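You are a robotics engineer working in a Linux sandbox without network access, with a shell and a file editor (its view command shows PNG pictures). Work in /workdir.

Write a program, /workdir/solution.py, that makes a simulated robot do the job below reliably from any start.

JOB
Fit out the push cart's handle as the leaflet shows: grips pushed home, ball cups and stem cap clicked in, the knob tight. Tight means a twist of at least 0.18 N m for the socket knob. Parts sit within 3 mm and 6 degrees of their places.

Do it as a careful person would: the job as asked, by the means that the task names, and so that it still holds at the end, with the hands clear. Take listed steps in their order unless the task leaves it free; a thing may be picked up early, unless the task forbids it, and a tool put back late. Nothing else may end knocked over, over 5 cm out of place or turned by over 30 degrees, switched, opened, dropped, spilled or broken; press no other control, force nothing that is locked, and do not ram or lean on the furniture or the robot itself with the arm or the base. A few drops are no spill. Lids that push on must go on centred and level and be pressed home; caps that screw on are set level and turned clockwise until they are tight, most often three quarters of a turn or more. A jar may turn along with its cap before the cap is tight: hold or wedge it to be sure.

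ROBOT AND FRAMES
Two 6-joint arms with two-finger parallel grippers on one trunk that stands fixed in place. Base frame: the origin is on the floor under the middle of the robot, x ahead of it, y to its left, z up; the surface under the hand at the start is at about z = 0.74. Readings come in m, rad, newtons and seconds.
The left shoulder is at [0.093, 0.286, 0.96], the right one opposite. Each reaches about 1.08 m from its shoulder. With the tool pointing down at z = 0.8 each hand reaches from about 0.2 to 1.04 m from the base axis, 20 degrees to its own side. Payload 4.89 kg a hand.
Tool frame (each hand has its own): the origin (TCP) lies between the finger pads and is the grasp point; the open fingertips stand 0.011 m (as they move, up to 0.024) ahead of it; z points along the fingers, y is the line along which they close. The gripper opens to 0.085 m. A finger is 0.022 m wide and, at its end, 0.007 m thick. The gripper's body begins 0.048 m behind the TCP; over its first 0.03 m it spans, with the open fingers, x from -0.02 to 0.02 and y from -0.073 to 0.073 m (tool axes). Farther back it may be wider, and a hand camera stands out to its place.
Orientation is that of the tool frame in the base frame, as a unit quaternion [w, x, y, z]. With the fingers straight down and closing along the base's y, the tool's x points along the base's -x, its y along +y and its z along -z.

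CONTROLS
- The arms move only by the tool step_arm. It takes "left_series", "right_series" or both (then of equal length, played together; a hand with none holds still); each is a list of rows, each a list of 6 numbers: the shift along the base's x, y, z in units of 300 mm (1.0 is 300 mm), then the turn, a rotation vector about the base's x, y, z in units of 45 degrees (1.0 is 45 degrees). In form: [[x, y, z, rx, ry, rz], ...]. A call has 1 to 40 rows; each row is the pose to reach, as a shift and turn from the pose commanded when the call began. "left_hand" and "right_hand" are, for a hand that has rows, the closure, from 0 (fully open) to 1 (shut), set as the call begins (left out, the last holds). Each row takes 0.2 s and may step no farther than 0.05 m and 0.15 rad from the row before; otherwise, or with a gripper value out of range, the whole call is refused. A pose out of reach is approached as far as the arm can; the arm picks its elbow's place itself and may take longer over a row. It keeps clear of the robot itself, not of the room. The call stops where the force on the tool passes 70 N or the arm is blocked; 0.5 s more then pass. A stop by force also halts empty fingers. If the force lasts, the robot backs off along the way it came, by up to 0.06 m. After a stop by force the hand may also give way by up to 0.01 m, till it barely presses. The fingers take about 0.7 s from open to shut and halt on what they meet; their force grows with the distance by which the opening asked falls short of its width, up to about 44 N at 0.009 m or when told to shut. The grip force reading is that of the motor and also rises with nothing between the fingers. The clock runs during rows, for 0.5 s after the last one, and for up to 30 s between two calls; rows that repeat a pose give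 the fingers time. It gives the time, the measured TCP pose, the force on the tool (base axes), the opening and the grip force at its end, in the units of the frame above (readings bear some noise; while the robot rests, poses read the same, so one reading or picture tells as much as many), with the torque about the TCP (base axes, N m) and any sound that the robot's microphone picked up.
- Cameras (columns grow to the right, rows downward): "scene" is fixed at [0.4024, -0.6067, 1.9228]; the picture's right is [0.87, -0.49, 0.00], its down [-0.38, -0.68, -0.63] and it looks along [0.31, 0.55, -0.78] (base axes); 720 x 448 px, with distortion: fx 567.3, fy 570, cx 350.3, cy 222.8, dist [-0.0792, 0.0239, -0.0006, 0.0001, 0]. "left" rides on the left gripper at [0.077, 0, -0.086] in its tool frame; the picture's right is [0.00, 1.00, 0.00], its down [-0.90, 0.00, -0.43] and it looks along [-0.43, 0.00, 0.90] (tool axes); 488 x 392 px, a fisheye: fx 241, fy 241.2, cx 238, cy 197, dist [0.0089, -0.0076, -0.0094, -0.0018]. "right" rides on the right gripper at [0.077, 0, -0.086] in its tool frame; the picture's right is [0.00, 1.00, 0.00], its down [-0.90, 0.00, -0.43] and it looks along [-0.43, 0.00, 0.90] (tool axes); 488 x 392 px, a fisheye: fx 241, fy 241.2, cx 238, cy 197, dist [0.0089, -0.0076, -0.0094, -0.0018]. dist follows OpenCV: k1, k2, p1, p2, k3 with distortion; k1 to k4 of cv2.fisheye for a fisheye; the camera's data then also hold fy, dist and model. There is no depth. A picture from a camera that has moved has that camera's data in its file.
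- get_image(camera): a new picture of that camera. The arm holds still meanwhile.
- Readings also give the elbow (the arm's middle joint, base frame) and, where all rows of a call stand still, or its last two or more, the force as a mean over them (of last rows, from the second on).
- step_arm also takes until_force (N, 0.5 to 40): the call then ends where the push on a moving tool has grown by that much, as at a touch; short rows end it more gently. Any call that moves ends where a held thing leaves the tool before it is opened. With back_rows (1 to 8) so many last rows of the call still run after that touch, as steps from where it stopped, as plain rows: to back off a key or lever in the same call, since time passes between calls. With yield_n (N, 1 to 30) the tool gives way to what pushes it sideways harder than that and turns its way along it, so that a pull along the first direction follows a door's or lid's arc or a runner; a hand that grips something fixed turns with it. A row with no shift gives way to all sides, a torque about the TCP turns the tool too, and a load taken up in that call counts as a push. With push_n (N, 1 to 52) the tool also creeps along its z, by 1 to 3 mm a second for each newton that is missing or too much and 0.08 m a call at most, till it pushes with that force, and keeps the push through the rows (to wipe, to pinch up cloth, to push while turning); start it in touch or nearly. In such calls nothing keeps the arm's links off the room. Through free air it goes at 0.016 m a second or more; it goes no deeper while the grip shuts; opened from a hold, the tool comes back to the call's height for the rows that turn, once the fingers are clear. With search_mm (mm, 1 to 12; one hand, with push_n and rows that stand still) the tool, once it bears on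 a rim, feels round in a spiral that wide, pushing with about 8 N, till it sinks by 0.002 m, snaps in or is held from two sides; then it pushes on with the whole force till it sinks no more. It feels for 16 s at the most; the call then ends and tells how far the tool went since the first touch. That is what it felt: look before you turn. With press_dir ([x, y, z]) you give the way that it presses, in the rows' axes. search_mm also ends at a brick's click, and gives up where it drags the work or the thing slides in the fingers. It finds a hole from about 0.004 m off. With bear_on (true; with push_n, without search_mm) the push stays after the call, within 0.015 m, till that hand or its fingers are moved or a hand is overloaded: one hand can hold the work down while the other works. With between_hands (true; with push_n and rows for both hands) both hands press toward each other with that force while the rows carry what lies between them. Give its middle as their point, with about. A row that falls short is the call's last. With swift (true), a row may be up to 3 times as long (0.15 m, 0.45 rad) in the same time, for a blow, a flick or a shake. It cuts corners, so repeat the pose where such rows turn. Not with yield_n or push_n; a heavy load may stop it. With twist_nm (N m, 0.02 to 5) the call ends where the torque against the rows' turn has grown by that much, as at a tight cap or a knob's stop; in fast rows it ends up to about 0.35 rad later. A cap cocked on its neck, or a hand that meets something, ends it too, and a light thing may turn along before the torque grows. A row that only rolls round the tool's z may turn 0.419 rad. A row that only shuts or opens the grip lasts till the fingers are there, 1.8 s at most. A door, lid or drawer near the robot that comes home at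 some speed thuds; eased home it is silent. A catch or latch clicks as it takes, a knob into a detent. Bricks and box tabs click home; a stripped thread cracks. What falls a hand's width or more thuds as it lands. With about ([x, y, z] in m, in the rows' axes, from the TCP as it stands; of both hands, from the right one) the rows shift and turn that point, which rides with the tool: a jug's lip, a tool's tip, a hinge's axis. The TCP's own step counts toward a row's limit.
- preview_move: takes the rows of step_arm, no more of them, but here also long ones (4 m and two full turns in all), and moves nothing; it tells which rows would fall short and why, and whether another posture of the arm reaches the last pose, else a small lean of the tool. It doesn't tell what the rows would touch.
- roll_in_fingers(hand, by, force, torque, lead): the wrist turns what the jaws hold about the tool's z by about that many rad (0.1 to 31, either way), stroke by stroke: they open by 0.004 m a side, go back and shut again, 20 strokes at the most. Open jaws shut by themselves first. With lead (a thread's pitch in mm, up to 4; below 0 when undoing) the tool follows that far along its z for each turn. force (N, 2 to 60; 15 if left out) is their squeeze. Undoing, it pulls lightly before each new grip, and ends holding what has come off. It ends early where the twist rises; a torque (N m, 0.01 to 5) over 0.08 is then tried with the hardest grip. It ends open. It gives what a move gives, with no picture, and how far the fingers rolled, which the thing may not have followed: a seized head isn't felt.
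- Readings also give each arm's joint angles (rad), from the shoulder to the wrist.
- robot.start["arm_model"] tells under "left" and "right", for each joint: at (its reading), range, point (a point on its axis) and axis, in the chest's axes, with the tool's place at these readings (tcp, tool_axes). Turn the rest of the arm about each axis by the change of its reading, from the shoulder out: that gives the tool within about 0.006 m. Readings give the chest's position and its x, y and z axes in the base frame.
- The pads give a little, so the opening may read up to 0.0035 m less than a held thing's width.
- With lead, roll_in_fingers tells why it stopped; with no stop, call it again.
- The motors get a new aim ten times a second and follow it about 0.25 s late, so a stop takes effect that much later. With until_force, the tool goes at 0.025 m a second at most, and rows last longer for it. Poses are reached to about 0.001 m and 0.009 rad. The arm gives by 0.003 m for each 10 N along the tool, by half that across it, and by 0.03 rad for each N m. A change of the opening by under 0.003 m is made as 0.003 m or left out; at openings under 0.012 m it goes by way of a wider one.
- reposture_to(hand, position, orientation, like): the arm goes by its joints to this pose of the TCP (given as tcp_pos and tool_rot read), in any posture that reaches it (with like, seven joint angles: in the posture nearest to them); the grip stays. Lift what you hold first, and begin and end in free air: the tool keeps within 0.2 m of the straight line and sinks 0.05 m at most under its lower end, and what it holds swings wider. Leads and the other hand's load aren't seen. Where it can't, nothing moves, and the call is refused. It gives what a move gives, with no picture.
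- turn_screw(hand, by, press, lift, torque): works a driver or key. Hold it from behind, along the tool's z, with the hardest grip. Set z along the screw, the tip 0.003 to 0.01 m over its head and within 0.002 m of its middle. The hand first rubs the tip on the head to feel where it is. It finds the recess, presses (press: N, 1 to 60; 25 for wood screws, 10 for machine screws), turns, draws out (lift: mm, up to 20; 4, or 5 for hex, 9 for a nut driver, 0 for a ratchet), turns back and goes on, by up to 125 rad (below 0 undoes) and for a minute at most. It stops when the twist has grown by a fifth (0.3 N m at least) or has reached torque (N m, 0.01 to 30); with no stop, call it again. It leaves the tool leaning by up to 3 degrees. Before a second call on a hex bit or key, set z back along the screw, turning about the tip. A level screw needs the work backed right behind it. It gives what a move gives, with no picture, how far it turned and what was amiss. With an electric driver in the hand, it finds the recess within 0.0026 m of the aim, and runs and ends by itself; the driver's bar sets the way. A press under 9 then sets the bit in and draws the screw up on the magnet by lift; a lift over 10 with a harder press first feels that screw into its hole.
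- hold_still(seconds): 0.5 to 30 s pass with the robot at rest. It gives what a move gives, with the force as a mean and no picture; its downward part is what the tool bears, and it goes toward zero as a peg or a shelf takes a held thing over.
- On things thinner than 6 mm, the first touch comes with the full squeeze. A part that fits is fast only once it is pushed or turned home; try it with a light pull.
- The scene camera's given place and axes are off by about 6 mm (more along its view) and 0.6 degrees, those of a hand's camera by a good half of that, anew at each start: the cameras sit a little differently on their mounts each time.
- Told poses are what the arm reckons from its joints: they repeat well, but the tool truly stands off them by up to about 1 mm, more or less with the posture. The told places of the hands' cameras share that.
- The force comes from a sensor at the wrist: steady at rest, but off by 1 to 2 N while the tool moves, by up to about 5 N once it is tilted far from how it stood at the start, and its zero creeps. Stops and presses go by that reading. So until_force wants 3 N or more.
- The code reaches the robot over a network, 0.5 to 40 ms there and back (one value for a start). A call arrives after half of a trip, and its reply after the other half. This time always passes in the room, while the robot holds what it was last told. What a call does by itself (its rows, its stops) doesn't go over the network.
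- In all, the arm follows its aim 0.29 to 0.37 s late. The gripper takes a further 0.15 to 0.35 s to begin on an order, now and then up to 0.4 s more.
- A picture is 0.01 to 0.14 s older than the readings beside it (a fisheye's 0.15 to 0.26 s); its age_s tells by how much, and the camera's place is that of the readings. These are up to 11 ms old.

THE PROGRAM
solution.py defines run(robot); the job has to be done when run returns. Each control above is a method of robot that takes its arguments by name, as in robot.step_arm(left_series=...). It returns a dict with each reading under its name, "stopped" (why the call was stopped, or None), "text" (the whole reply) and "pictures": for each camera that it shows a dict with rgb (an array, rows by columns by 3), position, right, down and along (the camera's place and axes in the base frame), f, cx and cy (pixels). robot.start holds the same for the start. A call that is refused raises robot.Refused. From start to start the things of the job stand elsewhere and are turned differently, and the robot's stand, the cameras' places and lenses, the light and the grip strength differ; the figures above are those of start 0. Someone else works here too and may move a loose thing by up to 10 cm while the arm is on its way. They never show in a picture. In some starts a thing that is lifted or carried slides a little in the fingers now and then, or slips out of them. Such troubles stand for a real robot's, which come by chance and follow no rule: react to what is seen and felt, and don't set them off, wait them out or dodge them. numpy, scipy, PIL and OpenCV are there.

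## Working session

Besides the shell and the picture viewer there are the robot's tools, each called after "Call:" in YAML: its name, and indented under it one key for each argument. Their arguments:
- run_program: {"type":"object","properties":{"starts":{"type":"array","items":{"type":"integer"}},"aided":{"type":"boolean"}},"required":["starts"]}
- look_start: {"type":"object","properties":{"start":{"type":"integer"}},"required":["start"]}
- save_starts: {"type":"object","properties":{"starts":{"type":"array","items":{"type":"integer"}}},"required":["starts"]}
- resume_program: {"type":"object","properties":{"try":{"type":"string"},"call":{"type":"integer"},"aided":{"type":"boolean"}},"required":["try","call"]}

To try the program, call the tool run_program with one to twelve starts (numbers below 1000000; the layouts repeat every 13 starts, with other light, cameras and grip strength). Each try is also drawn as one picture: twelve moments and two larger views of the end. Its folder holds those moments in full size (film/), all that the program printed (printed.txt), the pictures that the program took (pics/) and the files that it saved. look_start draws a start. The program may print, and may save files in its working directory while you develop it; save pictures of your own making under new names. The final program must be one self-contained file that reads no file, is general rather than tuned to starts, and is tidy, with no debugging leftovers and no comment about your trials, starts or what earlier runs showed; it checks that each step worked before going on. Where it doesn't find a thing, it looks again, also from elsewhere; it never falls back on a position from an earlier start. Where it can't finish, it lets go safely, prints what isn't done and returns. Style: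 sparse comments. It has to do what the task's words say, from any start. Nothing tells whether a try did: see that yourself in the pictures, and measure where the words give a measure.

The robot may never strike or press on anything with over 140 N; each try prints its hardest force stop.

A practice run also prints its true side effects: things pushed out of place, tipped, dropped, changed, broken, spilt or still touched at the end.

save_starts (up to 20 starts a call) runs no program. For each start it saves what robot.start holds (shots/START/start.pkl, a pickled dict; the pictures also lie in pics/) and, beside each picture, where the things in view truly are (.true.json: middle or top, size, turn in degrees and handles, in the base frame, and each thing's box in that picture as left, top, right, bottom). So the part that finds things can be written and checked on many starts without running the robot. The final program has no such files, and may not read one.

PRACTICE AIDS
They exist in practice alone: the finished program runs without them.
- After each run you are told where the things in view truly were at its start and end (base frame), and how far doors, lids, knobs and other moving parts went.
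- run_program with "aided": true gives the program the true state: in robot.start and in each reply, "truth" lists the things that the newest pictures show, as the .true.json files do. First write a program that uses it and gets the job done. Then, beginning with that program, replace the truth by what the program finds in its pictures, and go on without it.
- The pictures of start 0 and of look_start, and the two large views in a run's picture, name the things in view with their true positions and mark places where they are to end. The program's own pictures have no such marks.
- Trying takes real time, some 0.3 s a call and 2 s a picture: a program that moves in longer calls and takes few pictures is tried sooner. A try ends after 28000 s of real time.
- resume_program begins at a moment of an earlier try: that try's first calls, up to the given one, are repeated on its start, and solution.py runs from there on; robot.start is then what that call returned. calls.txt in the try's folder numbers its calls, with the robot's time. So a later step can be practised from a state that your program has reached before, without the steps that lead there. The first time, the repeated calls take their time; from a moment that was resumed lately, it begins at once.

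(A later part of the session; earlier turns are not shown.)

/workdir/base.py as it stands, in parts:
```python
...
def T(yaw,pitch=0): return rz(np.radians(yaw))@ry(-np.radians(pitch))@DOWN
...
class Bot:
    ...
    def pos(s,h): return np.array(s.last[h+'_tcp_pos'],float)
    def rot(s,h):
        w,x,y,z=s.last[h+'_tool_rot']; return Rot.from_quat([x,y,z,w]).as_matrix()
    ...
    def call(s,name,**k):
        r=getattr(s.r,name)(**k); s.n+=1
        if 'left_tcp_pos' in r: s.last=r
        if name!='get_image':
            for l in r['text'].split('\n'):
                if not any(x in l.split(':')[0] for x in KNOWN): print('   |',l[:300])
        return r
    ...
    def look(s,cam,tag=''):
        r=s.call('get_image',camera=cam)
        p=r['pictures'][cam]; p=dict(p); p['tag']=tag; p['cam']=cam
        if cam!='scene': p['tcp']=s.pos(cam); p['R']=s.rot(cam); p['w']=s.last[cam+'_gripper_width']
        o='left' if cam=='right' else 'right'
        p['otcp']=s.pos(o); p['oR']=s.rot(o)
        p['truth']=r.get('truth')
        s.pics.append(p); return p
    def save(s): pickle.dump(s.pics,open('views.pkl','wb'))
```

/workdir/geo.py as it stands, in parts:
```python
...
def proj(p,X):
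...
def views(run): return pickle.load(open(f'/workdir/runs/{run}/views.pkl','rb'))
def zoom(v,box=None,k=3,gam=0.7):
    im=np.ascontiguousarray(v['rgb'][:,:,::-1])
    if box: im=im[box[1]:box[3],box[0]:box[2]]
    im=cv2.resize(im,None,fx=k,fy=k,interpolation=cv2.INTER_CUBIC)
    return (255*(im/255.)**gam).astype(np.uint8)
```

Call:
run_program:
  starts: [2]
  aided: true

```text
start 2: the program ran to its end; ended at 111 s after 74 calls; force stops 0; side effects: none; picture: runs/005_start2/film.png
truly, at the start (base frame, m): foam grip middle [0.659, 0.149, 0.756], turned -90.0 degrees; foam grip middle [0.701, -0.045, 0.756], turned -68.0 degrees; golf ball middle [1.005, 0.506, 0.77], turned -124.0 degrees; golf ball middle [0.972, 0.459, 0.77], turned -124.0 degrees; golf ball middle [0.939, 0.411, 0.77], turned -124.0 degrees; golf tee middle [0.913, -0.153, 0.772], turned -87.0 degrees; golf tee middle [0.915, -0.189, 0.772], turned -87.0 degrees; golf tee middle [0.916, -0.225, 0.772], turned -87.0 degrees; score pencil middle [0.917, -0.261, 0.789], turned -87.0 degrees; club brush middle [0.909, -0.111, 0.793], turned -87.0 degrees; console lid middle [0.709, 0.476, 0.752], turned -74.0 degrees; drink holder middle [0.756, 0.323, 0.768], turned -65.0 degrees; umbrella socket middle [0.824, -0.211, 0.758], turned -75.0 degrees; umbrella tube middle [0.734, -0.228, 0.795], turned -70.0 degrees; stem cap middle [0.718, 0.22, 0.747], turned -65.0 degrees; ball cup middle [0.803, 0.51, 0.751], turned -120.0 degrees
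truly, at the end (base frame, m): foam grip middle [0.659, 0.149, 0.756], turned -90.0 degrees; foam grip middle [0.701, -0.045, 0.756], turned -68.0 degrees; golf ball middle [1.005, 0.506, 0.77], turned -124.0 degrees; golf ball middle [0.972, 0.459, 0.77], turned -124.0 degrees; golf ball middle [0.939, 0.411, 0.77], turned -124.0 degrees; golf tee middle [0.913, -0.153, 0.772], turned -87.0 degrees; golf tee middle [0.915, -0.188, 0.772], turned -87.0 degrees; golf tee middle [0.916, -0.225, 0.772], turned -87.0 degrees; score pencil middle [0.917, -0.261, 0.789], turned -87.0 degrees; club brush middle [0.909, -0.11, 0.793], turned -87.0 degrees; console lid middle [0.709, 0.476, 0.752], turned -74.0 degrees; drink holder middle [0.756, 0.323, 0.768], turned -65.0 degrees; umbrella socket middle [0.824, -0.211, 0.758], turned -75.0 degrees; umbrella tube middle [0.734, -0.228, 0.795], turned -71.0 degrees; stem cap middle [0.718, 0.22, 0.747], turned -65.0 degrees; ball cup middle [0.803, 0.51, 0.751], turned -120.0 degrees
25 tee down t 31.0 [ 0.9105 -0.1889  0.8054] F [-0.8  0.   1.2] M [-0.01, -0.1, 0.02] w 0.0252 0.0
26 tee shut t 33.1 [ 0.9105 -0.1889  0.8054] F [-0.6  0.3  1.2] M [-0.04, -0.07, 0.0] w 0.0107 42.2
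28 lift t 34.6 [ 0.9105 -0.1887  0.9457] F [-0.2  0.   0.7] M [-0.02, -0.07, 0.0] w 0.0107 42.9
33 back t 45.4 [ 0.9104 -0.1888  0.807 ] F [-0.5  0.3  0.9] M [-0.05, -0.06, 0.03] w 0.0107 42.2
38 pencil down t 51.8 [ 0.9116 -0.2603  0.8254] F [-0.7  0.5  0.6] M [-0.07, -0.11, 0.02] w 0.0248 0.1
39 pencil shut t 54.1 [ 0.9116 -0.2603  0.8254] F [-0.5  0.7  0.7] M [-0.08, -0.08, 0.01] w 0.007 41.9
41 lift t 55.6 [ 0.912  -0.2602  0.9654] F [-0.5 -0.3  0.5] M [0.04, -0.1, 0.04] w 0.007 42.1
46 back t 66.8 [ 0.9122 -0.2611  0.8254] F [-0.4  0.   0.8] M [0.0, -0.03, 0.03] w 0.007 42.2
51 brush down t 73.3 [ 0.904  -0.1112  0.8149] F [-0.9  0.   0.8] M [-0.01, -0.12, 0.04] w 0.0318 0.1
52 brush shut t 75.4 [ 0.904  -0.1112  0.8149] F [-0.6  0.3  0.8] M [-0.05, -0.1, 0.01] w 0.0178 42.6
54 lift t 76.9 [ 0.9042 -0.1114  0.9554] F [-0.8  0.2  0.4] M [-0.04, -0.14, 0.0] w 0.0178 42.7
59 back t 87.4 [ 0.9041 -0.1109  0.8156] F [-0.6 -0.3  0.4] M [0.02, -0.12, 0.08] w 0.0178 42.4
64 tube down t 94.3 [ 0.7341 -0.228   0.8346] F [-0.3  0.3 -0.2] M [-0.04, -0.06, 0.01] w 0.0596 0.0
65 tube shut t 96.6 [ 0.734  -0.228   0.8346] F [-0.2 -0.4 -0.5] M [-0.01, 0.02, 0.0] w 0.0348 43.3
67 lift t 98.1 [ 0.7341 -0.2279  0.9747] F [-0.2 -0.3 -1.6] M [0.04, -0.03, 0.02] w 0.0348 43.0
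72 back t 107.7 [ 0.7339 -0.2279  0.8357] F [ 0.2 -0.5 -0.7] M [0.07, 0.04, 0.03] w 0.0348 42.7
```

```bash
cd /workdir; python3 -c "
from geo import *
V=views('005_start2')
ims=[zoom(V[i],(70,30,410,330),1.5,0.6)[::-1,::-1] for i in range(9)]
cv2.imwrite('v/a.png',np.vstack([np.hstack([ims[i] for i in r]) for r in ((0,2,3),(5,6,7))]))
ims=[];im2=[]
for v in V[9:]:
    if v['cam']=='left':
        c=proj(v,v['otcp']+[0,0,-0.035]).astype(int)
        ims.append(zoom(v,(c[0]-55,c[1]-100,c[0]+55,c[1]+80),3,0.55)[::-1,::-1])
    if 'held' in v['tag']: im2.append(zoom(v,(183,140,293,320),3,0.6)[::-1,::-1])
cv2.imwrite('v/b.png',np.vstack([np.hstack(ims),np.hstack(im2)]))
"
```

```text
(no output)
```

View /workdir/v/a.png

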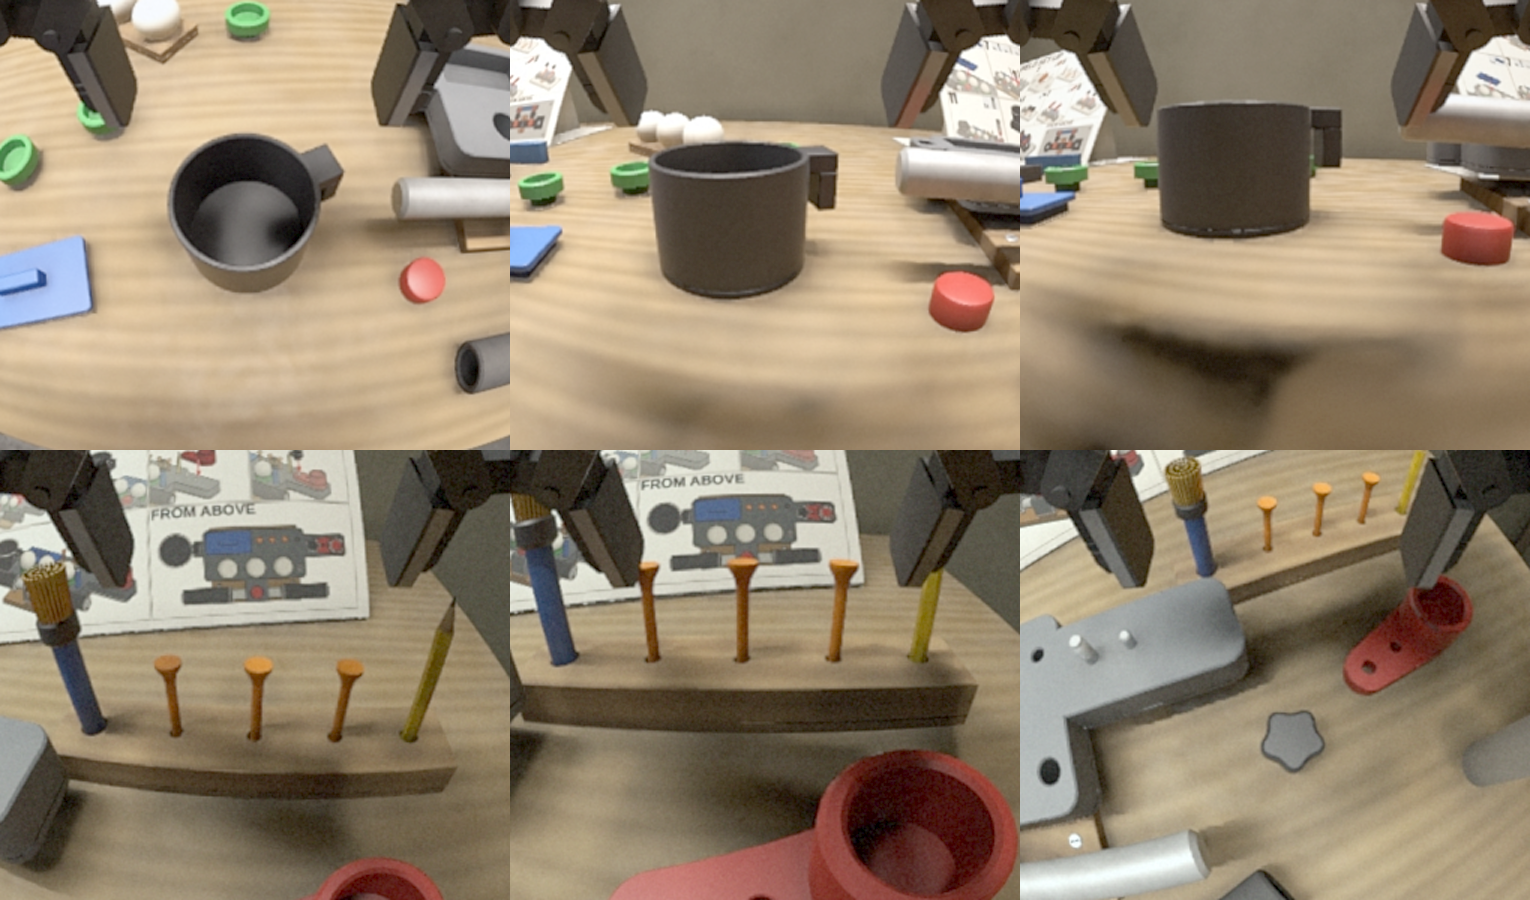

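View /workdir/v/b.png

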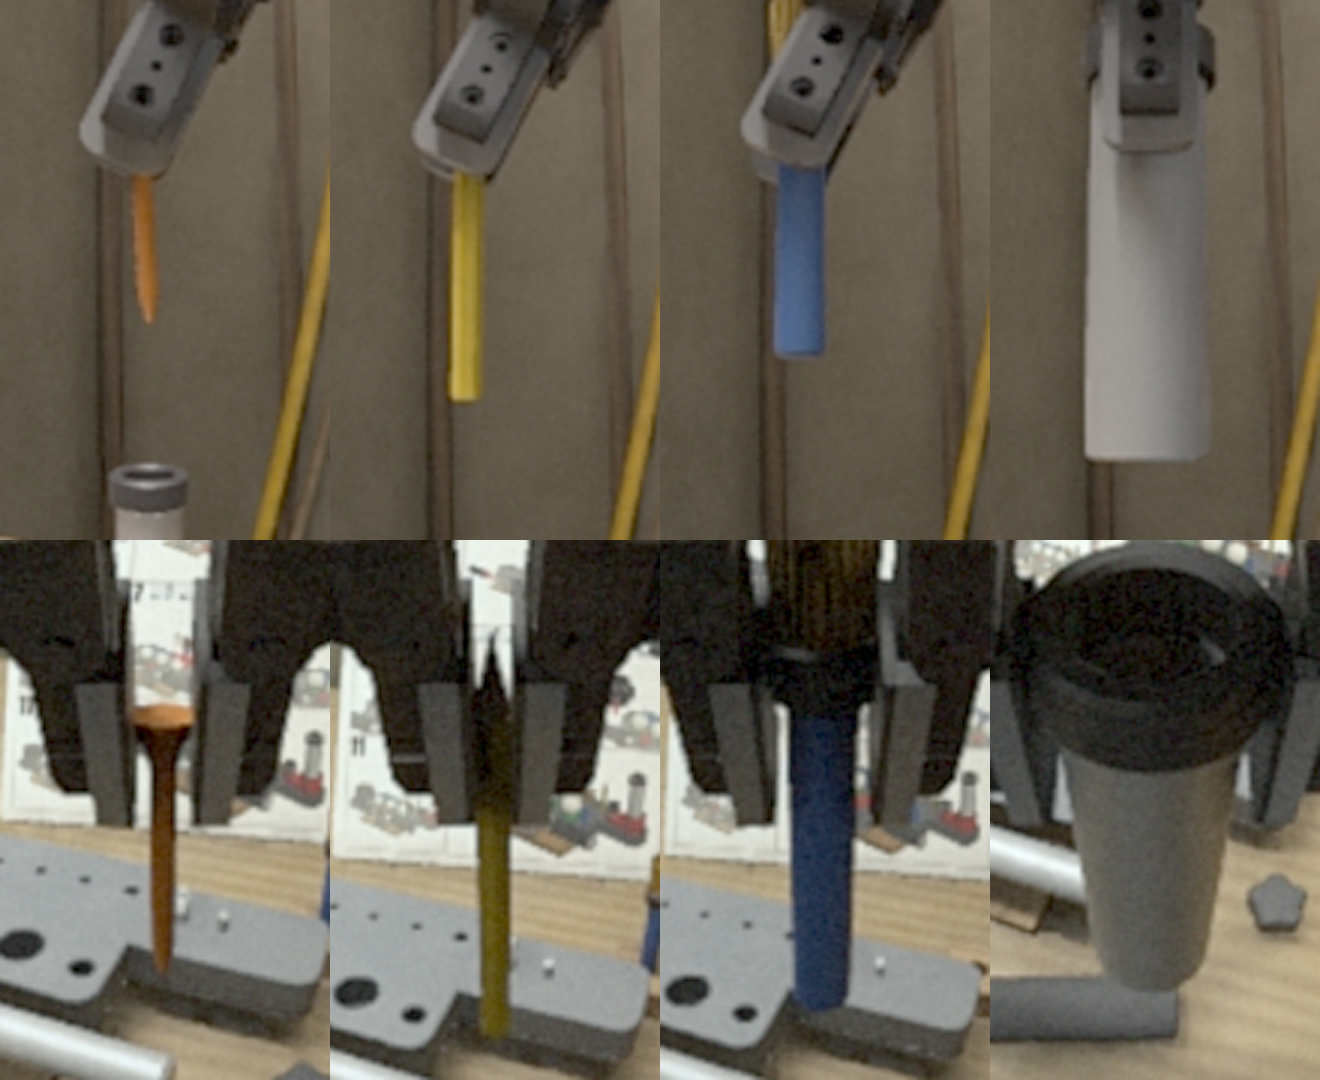

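```bash
cd /workdir
cat base.py > solution.py; cat >> solution.py <<'E'
def run(robot):
    b=Bot(robot)
    def both(pl,Rl,pr,Rr,tag,cams=('left','right')):
        a={}; M={}
        for h,p,R in (('left',pl,Rl),('right',pr,Rr)):
            M[h]=np.r_[np.array(p)-b.pos(h),Rot.from_matrix(R@b.rot(h).T).as_rotvec()]
        n=int(max(max(np.linalg.norm(m[:3])/0.045,np.linalg.norm(m[3:])/0.14) for m in M.values()))+1
        for h,m in M.items(): a[h+'_series']=[list(map(float,m*min(1,(i+1)/n)/np.r_[[.3]*3,[np.pi/4]*3])) for i in range(n+2)]
        b.call('step_arm',**a)
        for c in cams: b.look(c,tag)
    both([0.80,0.40,0.97],T(0),[0.80,-0.16,0.97],T(0),'over')
    both([0.84,0.13,0.90],T(0),[0.92,-0.24,0.92],T(0,25),'a')
    both([0.84,0.12,0.88],T(-80),[0.7,-0.3,0.95],T(0),'b',['left'])
    both([0.88,0.12,0.88],T(-10,28),[0.7,-0.3,0.95],T(0),'c',['left'])
    both([0.80,0.20,0.88],T(70),[0.7,-0.3,0.95],T(0),'d',['left'])
    both([0.88,0.48,0.89],T(0),[0.84,0.02,0.90],T(10),'e')
    both([0.70,0.40,0.88],T(0),[0.82,0.03,0.90],T(90),'f')
    both([0.70,0.40,0.95],T(0),[0.88,0.02,0.90],T(25,28),'g',['right'])
    both([0.70,0.40,0.95],T(0),[0.80,-0.06,0.90],T(-50),'h',['right'])
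    b.save()
E
python3 -c "
import json
for i in range(13): print([t['foot_top_z'][0] for t in json.load(open(f'shots/{i}/pics/000_scene.true.json'))['things']][:3],end='')"
```

```text
[0.74, 0.74, 0.749][0.74, 0.74, 0.749][0.74, 0.74, 0.749][0.74, 0.74, 0.749][0.74, 0.74, 0.749][0.74, 0.74, 0.749][0.74, 0.74, 0.749][0.74, 0.74, 0.749][0.74, 0.74, 0.749][0.74, 0.74, 0.749][0.74, 0.74, 0.749][0.74, 0.74, 0.749][0.74, 0.74, 0.749]
```

Call:
run_program:
  starts: [1,3,4,5,6,7]
  aided: true

```text
start 1: the program ran to its end; ended at 26 s after 22 calls; force stops 0; side effects: none; picture: runs/006_start1/film.png
truly, at the start (base frame, m): foam grip middle [0.685, 0.16, 0.756], turned -99.0 degrees; foam grip middle [0.664, -0.038, 0.756], turned -60.0 degrees; golf ball middle [0.92, 0.521, 0.77], turned -89.0 degrees; golf ball middle [0.921, 0.463, 0.77], turned -89.0 degrees; golf ball middle [0.922, 0.405, 0.77], turned -89.0 degrees; golf tee middle [0.984, -0.223, 0.772], turned -114.0 degrees; golf tee middle [0.969, -0.256, 0.772], turned -114.0 degrees; golf tee middle [0.954, -0.289, 0.772], turned -114.0 degrees; score pencil middle [0.939, -0.321, 0.789], turned -114.0 degrees; club brush middle [1.0, -0.184, 0.793], turned -114.0 degrees; console lid middle [0.772, 0.395, 0.752], turned -89.0 degrees; drink holder middle [0.657, 0.427, 0.768], turned -89.0 degrees; umbrella socket middle [0.86, -0.166, 0.758], turned -111.0 degrees; umbrella tube middle [0.774, -0.138, 0.795], turned -87.0 degrees; stem cap middle [0.657, 0.261, 0.747], turned -83.0 degrees; ball cup middle [0.77, 0.492, 0.751], turned -54.0 degrees
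truly, at the end (base frame, m): foam grip middle [0.685, 0.16, 0.756], turned -99.0 degrees; foam grip middle [0.664, -0.038, 0.756], turned -60.0 degrees; golf ball middle [0.92, 0.521, 0.77], turned -89.0 degrees; golf ball middle [0.921, 0.463, 0.77], turned -89.0 degrees; golf ball middle [0.922, 0.405, 0.77], turned -89.0 degrees; golf tee middle [0.984, -0.223, 0.772], turned -114.0 degrees; golf tee middle [0.969, -0.256, 0.772], turned -114.0 degrees; club brush middle [1.0, -0.184, 0.793], turned -114.0 degrees; console lid middle [0.772, 0.395, 0.752], turned -89.0 degrees; drink holder middle [0.657, 0.427, 0.768], turned -89.0 degrees; umbrella socket middle [0.86, -0.166, 0.758], turned -111.0 degrees; umbrella tube middle [0.774, -0.138, 0.795], turned -87.0 degrees; stem cap middle [0.657, 0.261, 0.747], turned -83.0 degrees; ball cup middle [0.77, 0.492, 0.751], turned -54.0 degrees; ball cup middle [0.842, 0.43, 0.751], turned -85.0 degrees; ball cup middle [0.826, 0.24, 0.751], turned -126.0 degrees

start 3: the program ran to its end; ended at 26 s after 22 calls; force stops 0; side effects: none; picture: runs/006_start3/film.png
truly, at the start (base frame, m): foam grip middle [0.669, 0.115, 0.756], turned -87.0 degrees; foam grip middle [0.646, -0.015, 0.756], turned -102.0 degrees; golf ball middle [0.99, 0.457, 0.77], turned -63.0 degrees; golf ball middle [1.016, 0.405, 0.77], turned -63.0 degrees; golf ball middle [1.043, 0.354, 0.77], turned -63.0 degrees; golf tee middle [0.919, -0.135, 0.772], turned -96.0 degrees; golf tee middle [0.916, -0.17, 0.772], turned -96.0 degrees; golf tee middle [0.912, -0.206, 0.772], turned -96.0 degrees; score pencil middle [0.907, -0.241, 0.789], turned -96.0 degrees; club brush middle [0.922, -0.092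, 0.793], turned -96.0 degrees; console lid middle [0.778, 0.43, 0.752], turned -89.0 degrees; drink holder middle [0.671, 0.421, 0.768], turned -105.0 degrees; umbrella socket middle [0.75, -0.198, 0.758], turned -109.0 degrees; umbrella tube middle [0.637, -0.245, 0.795], turned -93.0 degrees; stem cap middle [0.667, 0.202, 0.747], turned -99.0 degrees; ball cup middle [0.854, 0.522, 0.751], turned -105.0 degrees
truly, at the end (base frame, m): foam grip middle [0.669, 0.115, 0.756], turned -87.0 degrees; foam grip middle [0.646, -0.015, 0.756], turned -102.0 degrees; golf ball middle [0.99, 0.457, 0.77], turned -63.0 degrees; golf ball middle [1.016, 0.405, 0.77], turned -63.0 degrees; golf tee middle [0.919, -0.135, 0.772], turned -96.0 degrees; golf tee middle [0.916, -0.17, 0.772], turned -96.0 degrees; golf tee middle [0.912, -0.206, 0.772], turned -96.0 degrees; score pencil middle [0.907, -0.241, 0.789], turned -96.0 degrees; club brush middle [0.922, -0.092, 0.793], turned -96.0 degrees; console lid middle [0.778, 0.43, 0.752], turned -89.0 degrees; drink holder middle [0.671, 0.421, 0.768], turned -105.0 degrees; umbrella socket middle [0.75, -0.198, 0.758], turned -109.0 degrees; umbrella tube middle [0.637, -0.245, 0.795], turned -93.0 degrees; stem cap middle [0.667, 0.202, 0.747], turned -99.0 degrees; ball cup middle [0.854, 0.522, 0.751], turned -105.0 degrees; ball cup middle [0.855, 0.459, 0.751], turned -98.0 degrees

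start 4: the program ran to its end; ended at 26 s after 22 calls; force stops 0; side effects: none; picture: runs/006_start4/film.png
truly, at the start (base frame, m): foam grip middle [0.69, 0.152, 0.756], turned -102.0 degrees; foam grip middle [0.678, 0.016, 0.756], turned -70.0 degrees; golf ball middle [0.964, 0.406, 0.77], turned -93.0 degrees; golf ball middle [0.961, 0.348, 0.77], turned -93.0 degrees; golf ball middle [0.957, 0.29, 0.77], turned -93.0 degrees; golf tee middle [0.93, -0.172, 0.772], turned -104.0 degrees; golf tee middle [0.921, -0.207, 0.772], turned -104.0 degrees; golf tee middle [0.913, -0.242, 0.772], turned -104.0 degrees; score pencil middle [0.903, -0.276, 0.789], turned -104.0 degrees; club brush middle [0.938, -0.13, 0.793], turned -104.0 degrees; console lid middle [0.775, 0.419, 0.752], turned -92.0 degrees; drink holder middle [0.68, 0.426, 0.768], turned -92.0 degrees; umbrella socket middle [0.805, -0.16, 0.758], turned -80.0 degrees; umbrella tube middle [0.75, -0.261, 0.795], turned -61.0 degrees; stem cap middle [0.735, 0.309, 0.747], turned -73.0 degrees; ball cup middle [0.759, 0.532, 0.751], turned -92.0 degrees
truly, at the end (base frame, m): foam grip middle [0.69, 0.152, 0.756], turned -102.0 degrees; foam grip middle [0.678, 0.016, 0.756], turned -70.0 degrees; golf ball middle [0.964, 0.406, 0.77], turned -93.0 degrees; golf ball middle [0.961, 0.348, 0.77], turned -93.0 degrees; golf ball middle [0.957, 0.29, 0.77], turned -93.0 degrees; golf tee middle [0.93, -0.172, 0.772], turned -104.0 degrees; golf tee middle [0.921, -0.207, 0.772], turned -104.0 degrees; golf tee middle [0.913, -0.242, 0.772], turned -104.0 degrees; score pencil middle [0.903, -0.276, 0.789], turned -104.0 degrees; club brush middle [0.938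, -0.13, 0.793], turned -104.0 degrees; console lid middle [0.775, 0.419, 0.752], turned -92.0 degrees; drink holder middle [0.68, 0.426, 0.768], turned -92.0 degrees; umbrella socket middle [0.805, -0.16, 0.758], turned -80.0 degrees; umbrella tube middle [0.75, -0.261, 0.795], turned -61.0 degrees; stem cap middle [0.735, 0.309, 0.747], turned -73.0 degrees; ball cup middle [0.759, 0.532, 0.751], turned -92.0 degrees

start 5: the program ran to its end; ended at 27 s after 22 calls; force stops 0; side effects: none; picture: runs/006_start5/film.png
truly, at the start (base frame, m): foam grip middle [0.79, 0.268, 0.756], turned -81.0 degrees; foam grip middle [0.663, 0.036, 0.756], turned -119.0 degrees; golf ball middle [0.915, 0.417, 0.77], turned -90.0 degrees; golf ball middle [0.915, 0.359, 0.77], turned -90.0 degrees; golf ball middle [0.915, 0.301, 0.77], turned -90.0 degrees; golf tee middle [0.988, -0.104, 0.772], turned -118.0 degrees; golf tee middle [0.971, -0.136, 0.772], turned -118.0 degrees; golf tee middle [0.954, -0.167, 0.772], turned -118.0 degrees; score pencil middle [0.936, -0.198, 0.789], turned -118.0 degrees; club brush middle [1.007, -0.066, 0.793], turned -118.0 degrees; console lid middle [0.773, 0.442, 0.752], turned -99.0 degrees; drink holder middle [0.677, 0.441, 0.768], turned -104.0 degrees; umbrella socket middle [0.848, -0.191, 0.758], turned -73.0 degrees; umbrella tube middle [0.7, -0.279, 0.795], turned -84.0 degrees; stem cap middle [0.705, 0.303, 0.747], turned -123.0 degrees; ball cup middle [0.87, 0.492, 0.751], turned -61.0 degrees
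truly, at the end (base frame, m): foam grip middle [0.79, 0.268, 0.756], turned -81.0 degrees; foam grip middle [0.663, 0.036, 0.756], turned -119.0 degrees; golf ball middle [0.915, 0.417, 0.77], turned -90.0 degrees; golf ball middle [0.915, 0.359, 0.77], turned -90.0 degrees; golf ball middle [0.915, 0.301, 0.77], turned -90.0 degrees; golf tee middle [0.988, -0.104, 0.772], turned -118.0 degrees; golf tee middle [0.971, -0.136, 0.772], turned -118.0 degrees; golf tee middle [0.954, -0.167, 0.772], turned -118.0 degrees; score pencil middle [0.936, -0.198, 0.789], turned -118.0 degrees; club brush middle [1.007, -0.066, 0.793], turned -118.0 degrees; console lid middle [0.773, 0.442, 0.752], turned -99.0 degrees; drink holder middle [0.677, 0.441, 0.768], turned -104.0 degrees; umbrella socket middle [0.848, -0.191, 0.758], turned -73.0 degrees; umbrella tube middle [0.7, -0.279, 0.795], turned -84.0 degrees; stem cap middle [0.705, 0.303, 0.747], turned -123.0 degrees; ball cup middle [0.87, 0.492, 0.751], turned -61.0 degrees

start 6: the program ran to its end; ended at 26 s after 22 calls; force stops 0; side effects: none; picture: runs/006_start6/film.png
truly, at the start (base frame, m): foam grip middle [0.68, 0.146, 0.756], turned -105.0 degrees; foam grip middle [0.686, -0.011, 0.756], turned -103.0 degrees; golf ball middle [0.934, 0.48, 0.77], turned -70.0 degrees; golf ball middle [0.953, 0.425, 0.77], turned -70.0 degrees; golf ball middle [0.973, 0.37, 0.77], turned -70.0 degrees; golf tee middle [0.938, -0.192, 0.772], turned -97.0 degrees; golf tee middle [0.934, -0.228, 0.772], turned -97.0 degrees; golf tee middle [0.929, -0.264, 0.772], turned -97.0 degrees; score pencil middle [0.924, -0.299, 0.789], turned -97.0 degrees; club brush middle [0.942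, -0.15, 0.793], turned -97.0 degrees; console lid middle [0.774, 0.444, 0.752], turned -101.0 degrees; drink holder middle [0.671, 0.444, 0.768], turned -89.0 degrees; umbrella socket middle [0.861, -0.228, 0.758], turned -90.0 degrees; umbrella tube middle [0.746, -0.197, 0.795], turned -127.0 degrees; stem cap middle [0.707, 0.24, 0.747], turned -91.0 degrees; ball cup middle [0.854, 0.509, 0.751], turned -106.0 degrees
truly, at the end (base frame, m): foam grip middle [0.68, 0.146, 0.756], turned -105.0 degrees; foam grip middle [0.686, -0.011, 0.756], turned -103.0 degrees; golf ball middle [0.934, 0.48, 0.77], turned -70.0 degrees; golf ball middle [0.953, 0.425, 0.77], turned -70.0 degrees; golf ball middle [0.973, 0.37, 0.77], turned -70.0 degrees; golf tee middle [0.938, -0.192, 0.772], turned -97.0 degrees; golf tee middle [0.934, -0.228, 0.772], turned -97.0 degrees; golf tee middle [0.929, -0.264, 0.772], turned -97.0 degrees; score pencil middle [0.924, -0.299, 0.789], turned -97.0 degrees; club brush middle [0.942, -0.15, 0.793], turned -97.0 degrees; console lid middle [0.774, 0.444, 0.752], turned -101.0 degrees; drink holder middle [0.671, 0.444, 0.768], turned -89.0 degrees; umbrella socket middle [0.861, -0.228, 0.758], turned -90.0 degrees; umbrella tube middle [0.746, -0.197, 0.795], turned -127.0 degrees; stem cap middle [0.707, 0.24, 0.747], turned -91.0 degrees; ball cup middle [0.854, 0.509, 0.751], turned -106.0 degrees

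start 7: the program ran to its end; ended at 28 s after 22 calls; force stops 0; side effects: none; picture: runs/006_start7/film.png
truly, at the start (base frame, m): foam grip middle [0.64, 0.141, 0.756], turned -83.0 degrees; foam grip middle [0.695, -0.06, 0.756], turned -81.0 degrees; golf ball middle [0.932, 0.476, 0.77], turned -98.0 degrees; golf ball middle [0.923, 0.419, 0.77], turned -98.0 degrees; golf ball middle [0.914, 0.362, 0.77], turned -98.0 degrees; golf tee middle [0.932, -0.126, 0.772], turned -92.0 degrees; golf tee middle [0.931, -0.162, 0.772], turned -92.0 degrees; golf tee middle [0.929, -0.198, 0.772], turned -92.0 degrees; score pencil middle [0.927, -0.233, 0.789], turned -92.0 degrees; club brush middle [0.932, -0.084, 0.793], turned -92.0 degrees; console lid middle [0.76, 0.489, 0.752], turned -84.0 degrees; drink holder middle [0.765, 0.34, 0.768], turned -84.0 degrees; umbrella socket middle [0.852, -0.15, 0.758], turned -93.0 degrees; umbrella tube middle [0.756, -0.159, 0.795], turned -87.0 degrees; stem cap middle [0.657, 0.267, 0.747], turned -75.0 degrees; ball cup middle [0.835, 0.502, 0.751], turned -98.0 degrees
truly, at the end (base frame, m): foam grip middle [0.64, 0.141, 0.756], turned -83.0 degrees; foam grip middle [0.695, -0.06, 0.756], turned -81.0 degrees; golf ball middle [0.932, 0.476, 0.77], turned -98.0 degrees; golf ball middle [0.923, 0.419, 0.77], turned -98.0 degrees; golf ball middle [0.914, 0.362, 0.77], turned -98.0 degrees; golf tee middle [0.932, -0.126, 0.772], turned -92.0 degrees; golf tee middle [0.931, -0.162, 0.772], turned -92.0 degrees; golf tee middle [0.929, -0.198, 0.772], turned -92.0 degrees; score pencil middle [0.927, -0.233, 0.789], turned -92.0 degrees; club brush middle [0.932, -0.084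, 0.793], turned -92.0 degrees; console lid middle [0.76, 0.489, 0.752], turned -84.0 degrees; drink holder middle [0.765, 0.34, 0.768], turned -84.0 degrees; umbrella socket middle [0.852, -0.15, 0.758], turned -93.0 degrees; umbrella tube middle [0.756, -0.159, 0.795], turned -87.0 degrees; stem cap middle [0.657, 0.267, 0.747], turned -75.0 degrees; ball cup middle [0.835, 0.502, 0.751], turned -98.0 degrees
```

```bash
ls /workdir/runs
```

```text
002_start0
003_start0
004_start0
005_start2
006_start1
006_start3
006_start4
006_start5
006_start6
006_start7
```

```bash
cd /workdir; python3 -c "
from geo import *
ims=[]
for s in (1,5,7):
    V=views(f'006_start{s}')
    ims.append(np.hstack([V[i]['rgb'][::-1,::-1,::-1] for i in (0,1,3,7)]))
cv2.imwrite('v/a.png',np.vstack(ims))
np.set_printoptions(precision=2,suppress=True,linewidth=200)
def ch(c): 
    l=np.log(c+6.); return np.stack([l[...,0]-l[...,1],l[...,2]-l[...,1],l[...,1]],-1)
out={}
for s in (1,3,4,5,6,7):
  for v in views(f'006_start{s}')[:4]:
    g=np.stack(np.meshgrid(np.arange(.64,.98,.01),np.arange(-.15,.15,.01)+v['tcp'][1],[.74]),-1).reshape(-1,3)
    uv=proj(v,g).astype(int); uv=uv[(uv[:,1]>0)&(uv[:,1]<235)&(uv[:,0]>0)&(uv[:,0]<487)]
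    im=cv2.GaussianBlur(v['rgb'].astype(np.float32),(0,0),.7)
    c=ch(im[uv[:,1],uv[:,0]]); c=c[(c[:,0]-c[:,1])>.3]; w=np.median(c,0)
    if v['tag']=='over': print(s,v['cam'],w,c.std(0))
    for t in v['truth']:
        p=np.array(t['centre']);n=t['name']
        if n in('golf tee','stem cap'): p[2]=t['foot_top_z'][1]
        if n=='score pencil': p[2]=.79
        uv=proj(v,p).round().astype(int)
        if 20<uv[0]<468 and 10<uv[1]<240: out.setdefault(n,[]).append(ch(im[uv[1],uv[0]])-w)
for n,a in out.items(): print(n,len(a),np.percentile(a,[15,50,85],axis=0).T.tolist().__repr__()[:0],*np.percentile(a,[15,50,85],axis=0).T)
"
```

```text
1 left [ 0.24 -0.34  5.14] [0.07 0.05 0.18]
1 right [ 0.21 -0.32  4.76] [0.17 0.06 0.42]
3 left [ 0.24 -0.36  5.01] [0.05 0.05 0.18]
3 right [ 0.25 -0.36  4.76] [0.12 0.08 0.33]
4 left [ 0.18 -0.27  4.98] [0.07 0.04 0.17]
4 right [ 0.17 -0.27  4.97] [0.13 0.07 0.37]
5 left [ 0.2  -0.24  4.89] [0.07 0.04 0.15]
5 right [ 0.23 -0.33  4.71] [0.18 0.05 0.36]
6 left [ 0.18 -0.31  5.09] [0.04 0.03 0.18]
6 right [ 0.22 -0.35  4.94] [0.2  0.06 0.43]
7 left [ 0.17 -0.28  5.09] [0.07 0.04 0.18]
7 right [ 0.21 -0.3   4.89] [0.16 0.07 0.4 ]
foam grip 25  [-0.16 -0.15 -0.14] [0.26 0.28 0.29] [-0.48 -0.38 -0.25]
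golf ball 20  [-0.23 -0.19 -0.18] [0.25 0.27 0.3 ] [0.43 0.68 0.87]
console lid 11  [-0.58 -0.49 -0.38] [0.65 0.74 0.83] [-0.22  0.04  0.2 ]
drink holder 9  [-0.22 -0.16 -0.15] [0.27 0.29 0.35] [-2.3  -0.29 -0.14]
stem cap 11  [0.43 0.52 0.58] [0.2  0.22 0.25] [-0.33 -0.14  0.04]
ball cup 7  [-0.72 -0.66 -0.53] [-0.21 -0.17 -0.05] [0.24 0.26 0.3 ]
umbrella socket 13  [0.45 0.64 0.96] [0.16 0.23 0.26] [-0.93 -0.46  0.05]
umbrella tube 6  [-0.08 -0.06 -0.02] [0.1  0.15 0.2 ] [-1.61 -1.2  -0.33]
golf tee 19  [0.1  0.24 0.4 ] [-0.71 -0.36 -0.12] [-0.17  0.19  0.46]
score pencil 8  [0.05 0.07 0.18] [-1.35 -0.77 -0.44] [-0.73 -0.13  0.02]
club brush 6  [-0.41 -0.33 -0.08] [0.25 0.67 0.73] [-0.76 -0.59 -0.37]
```

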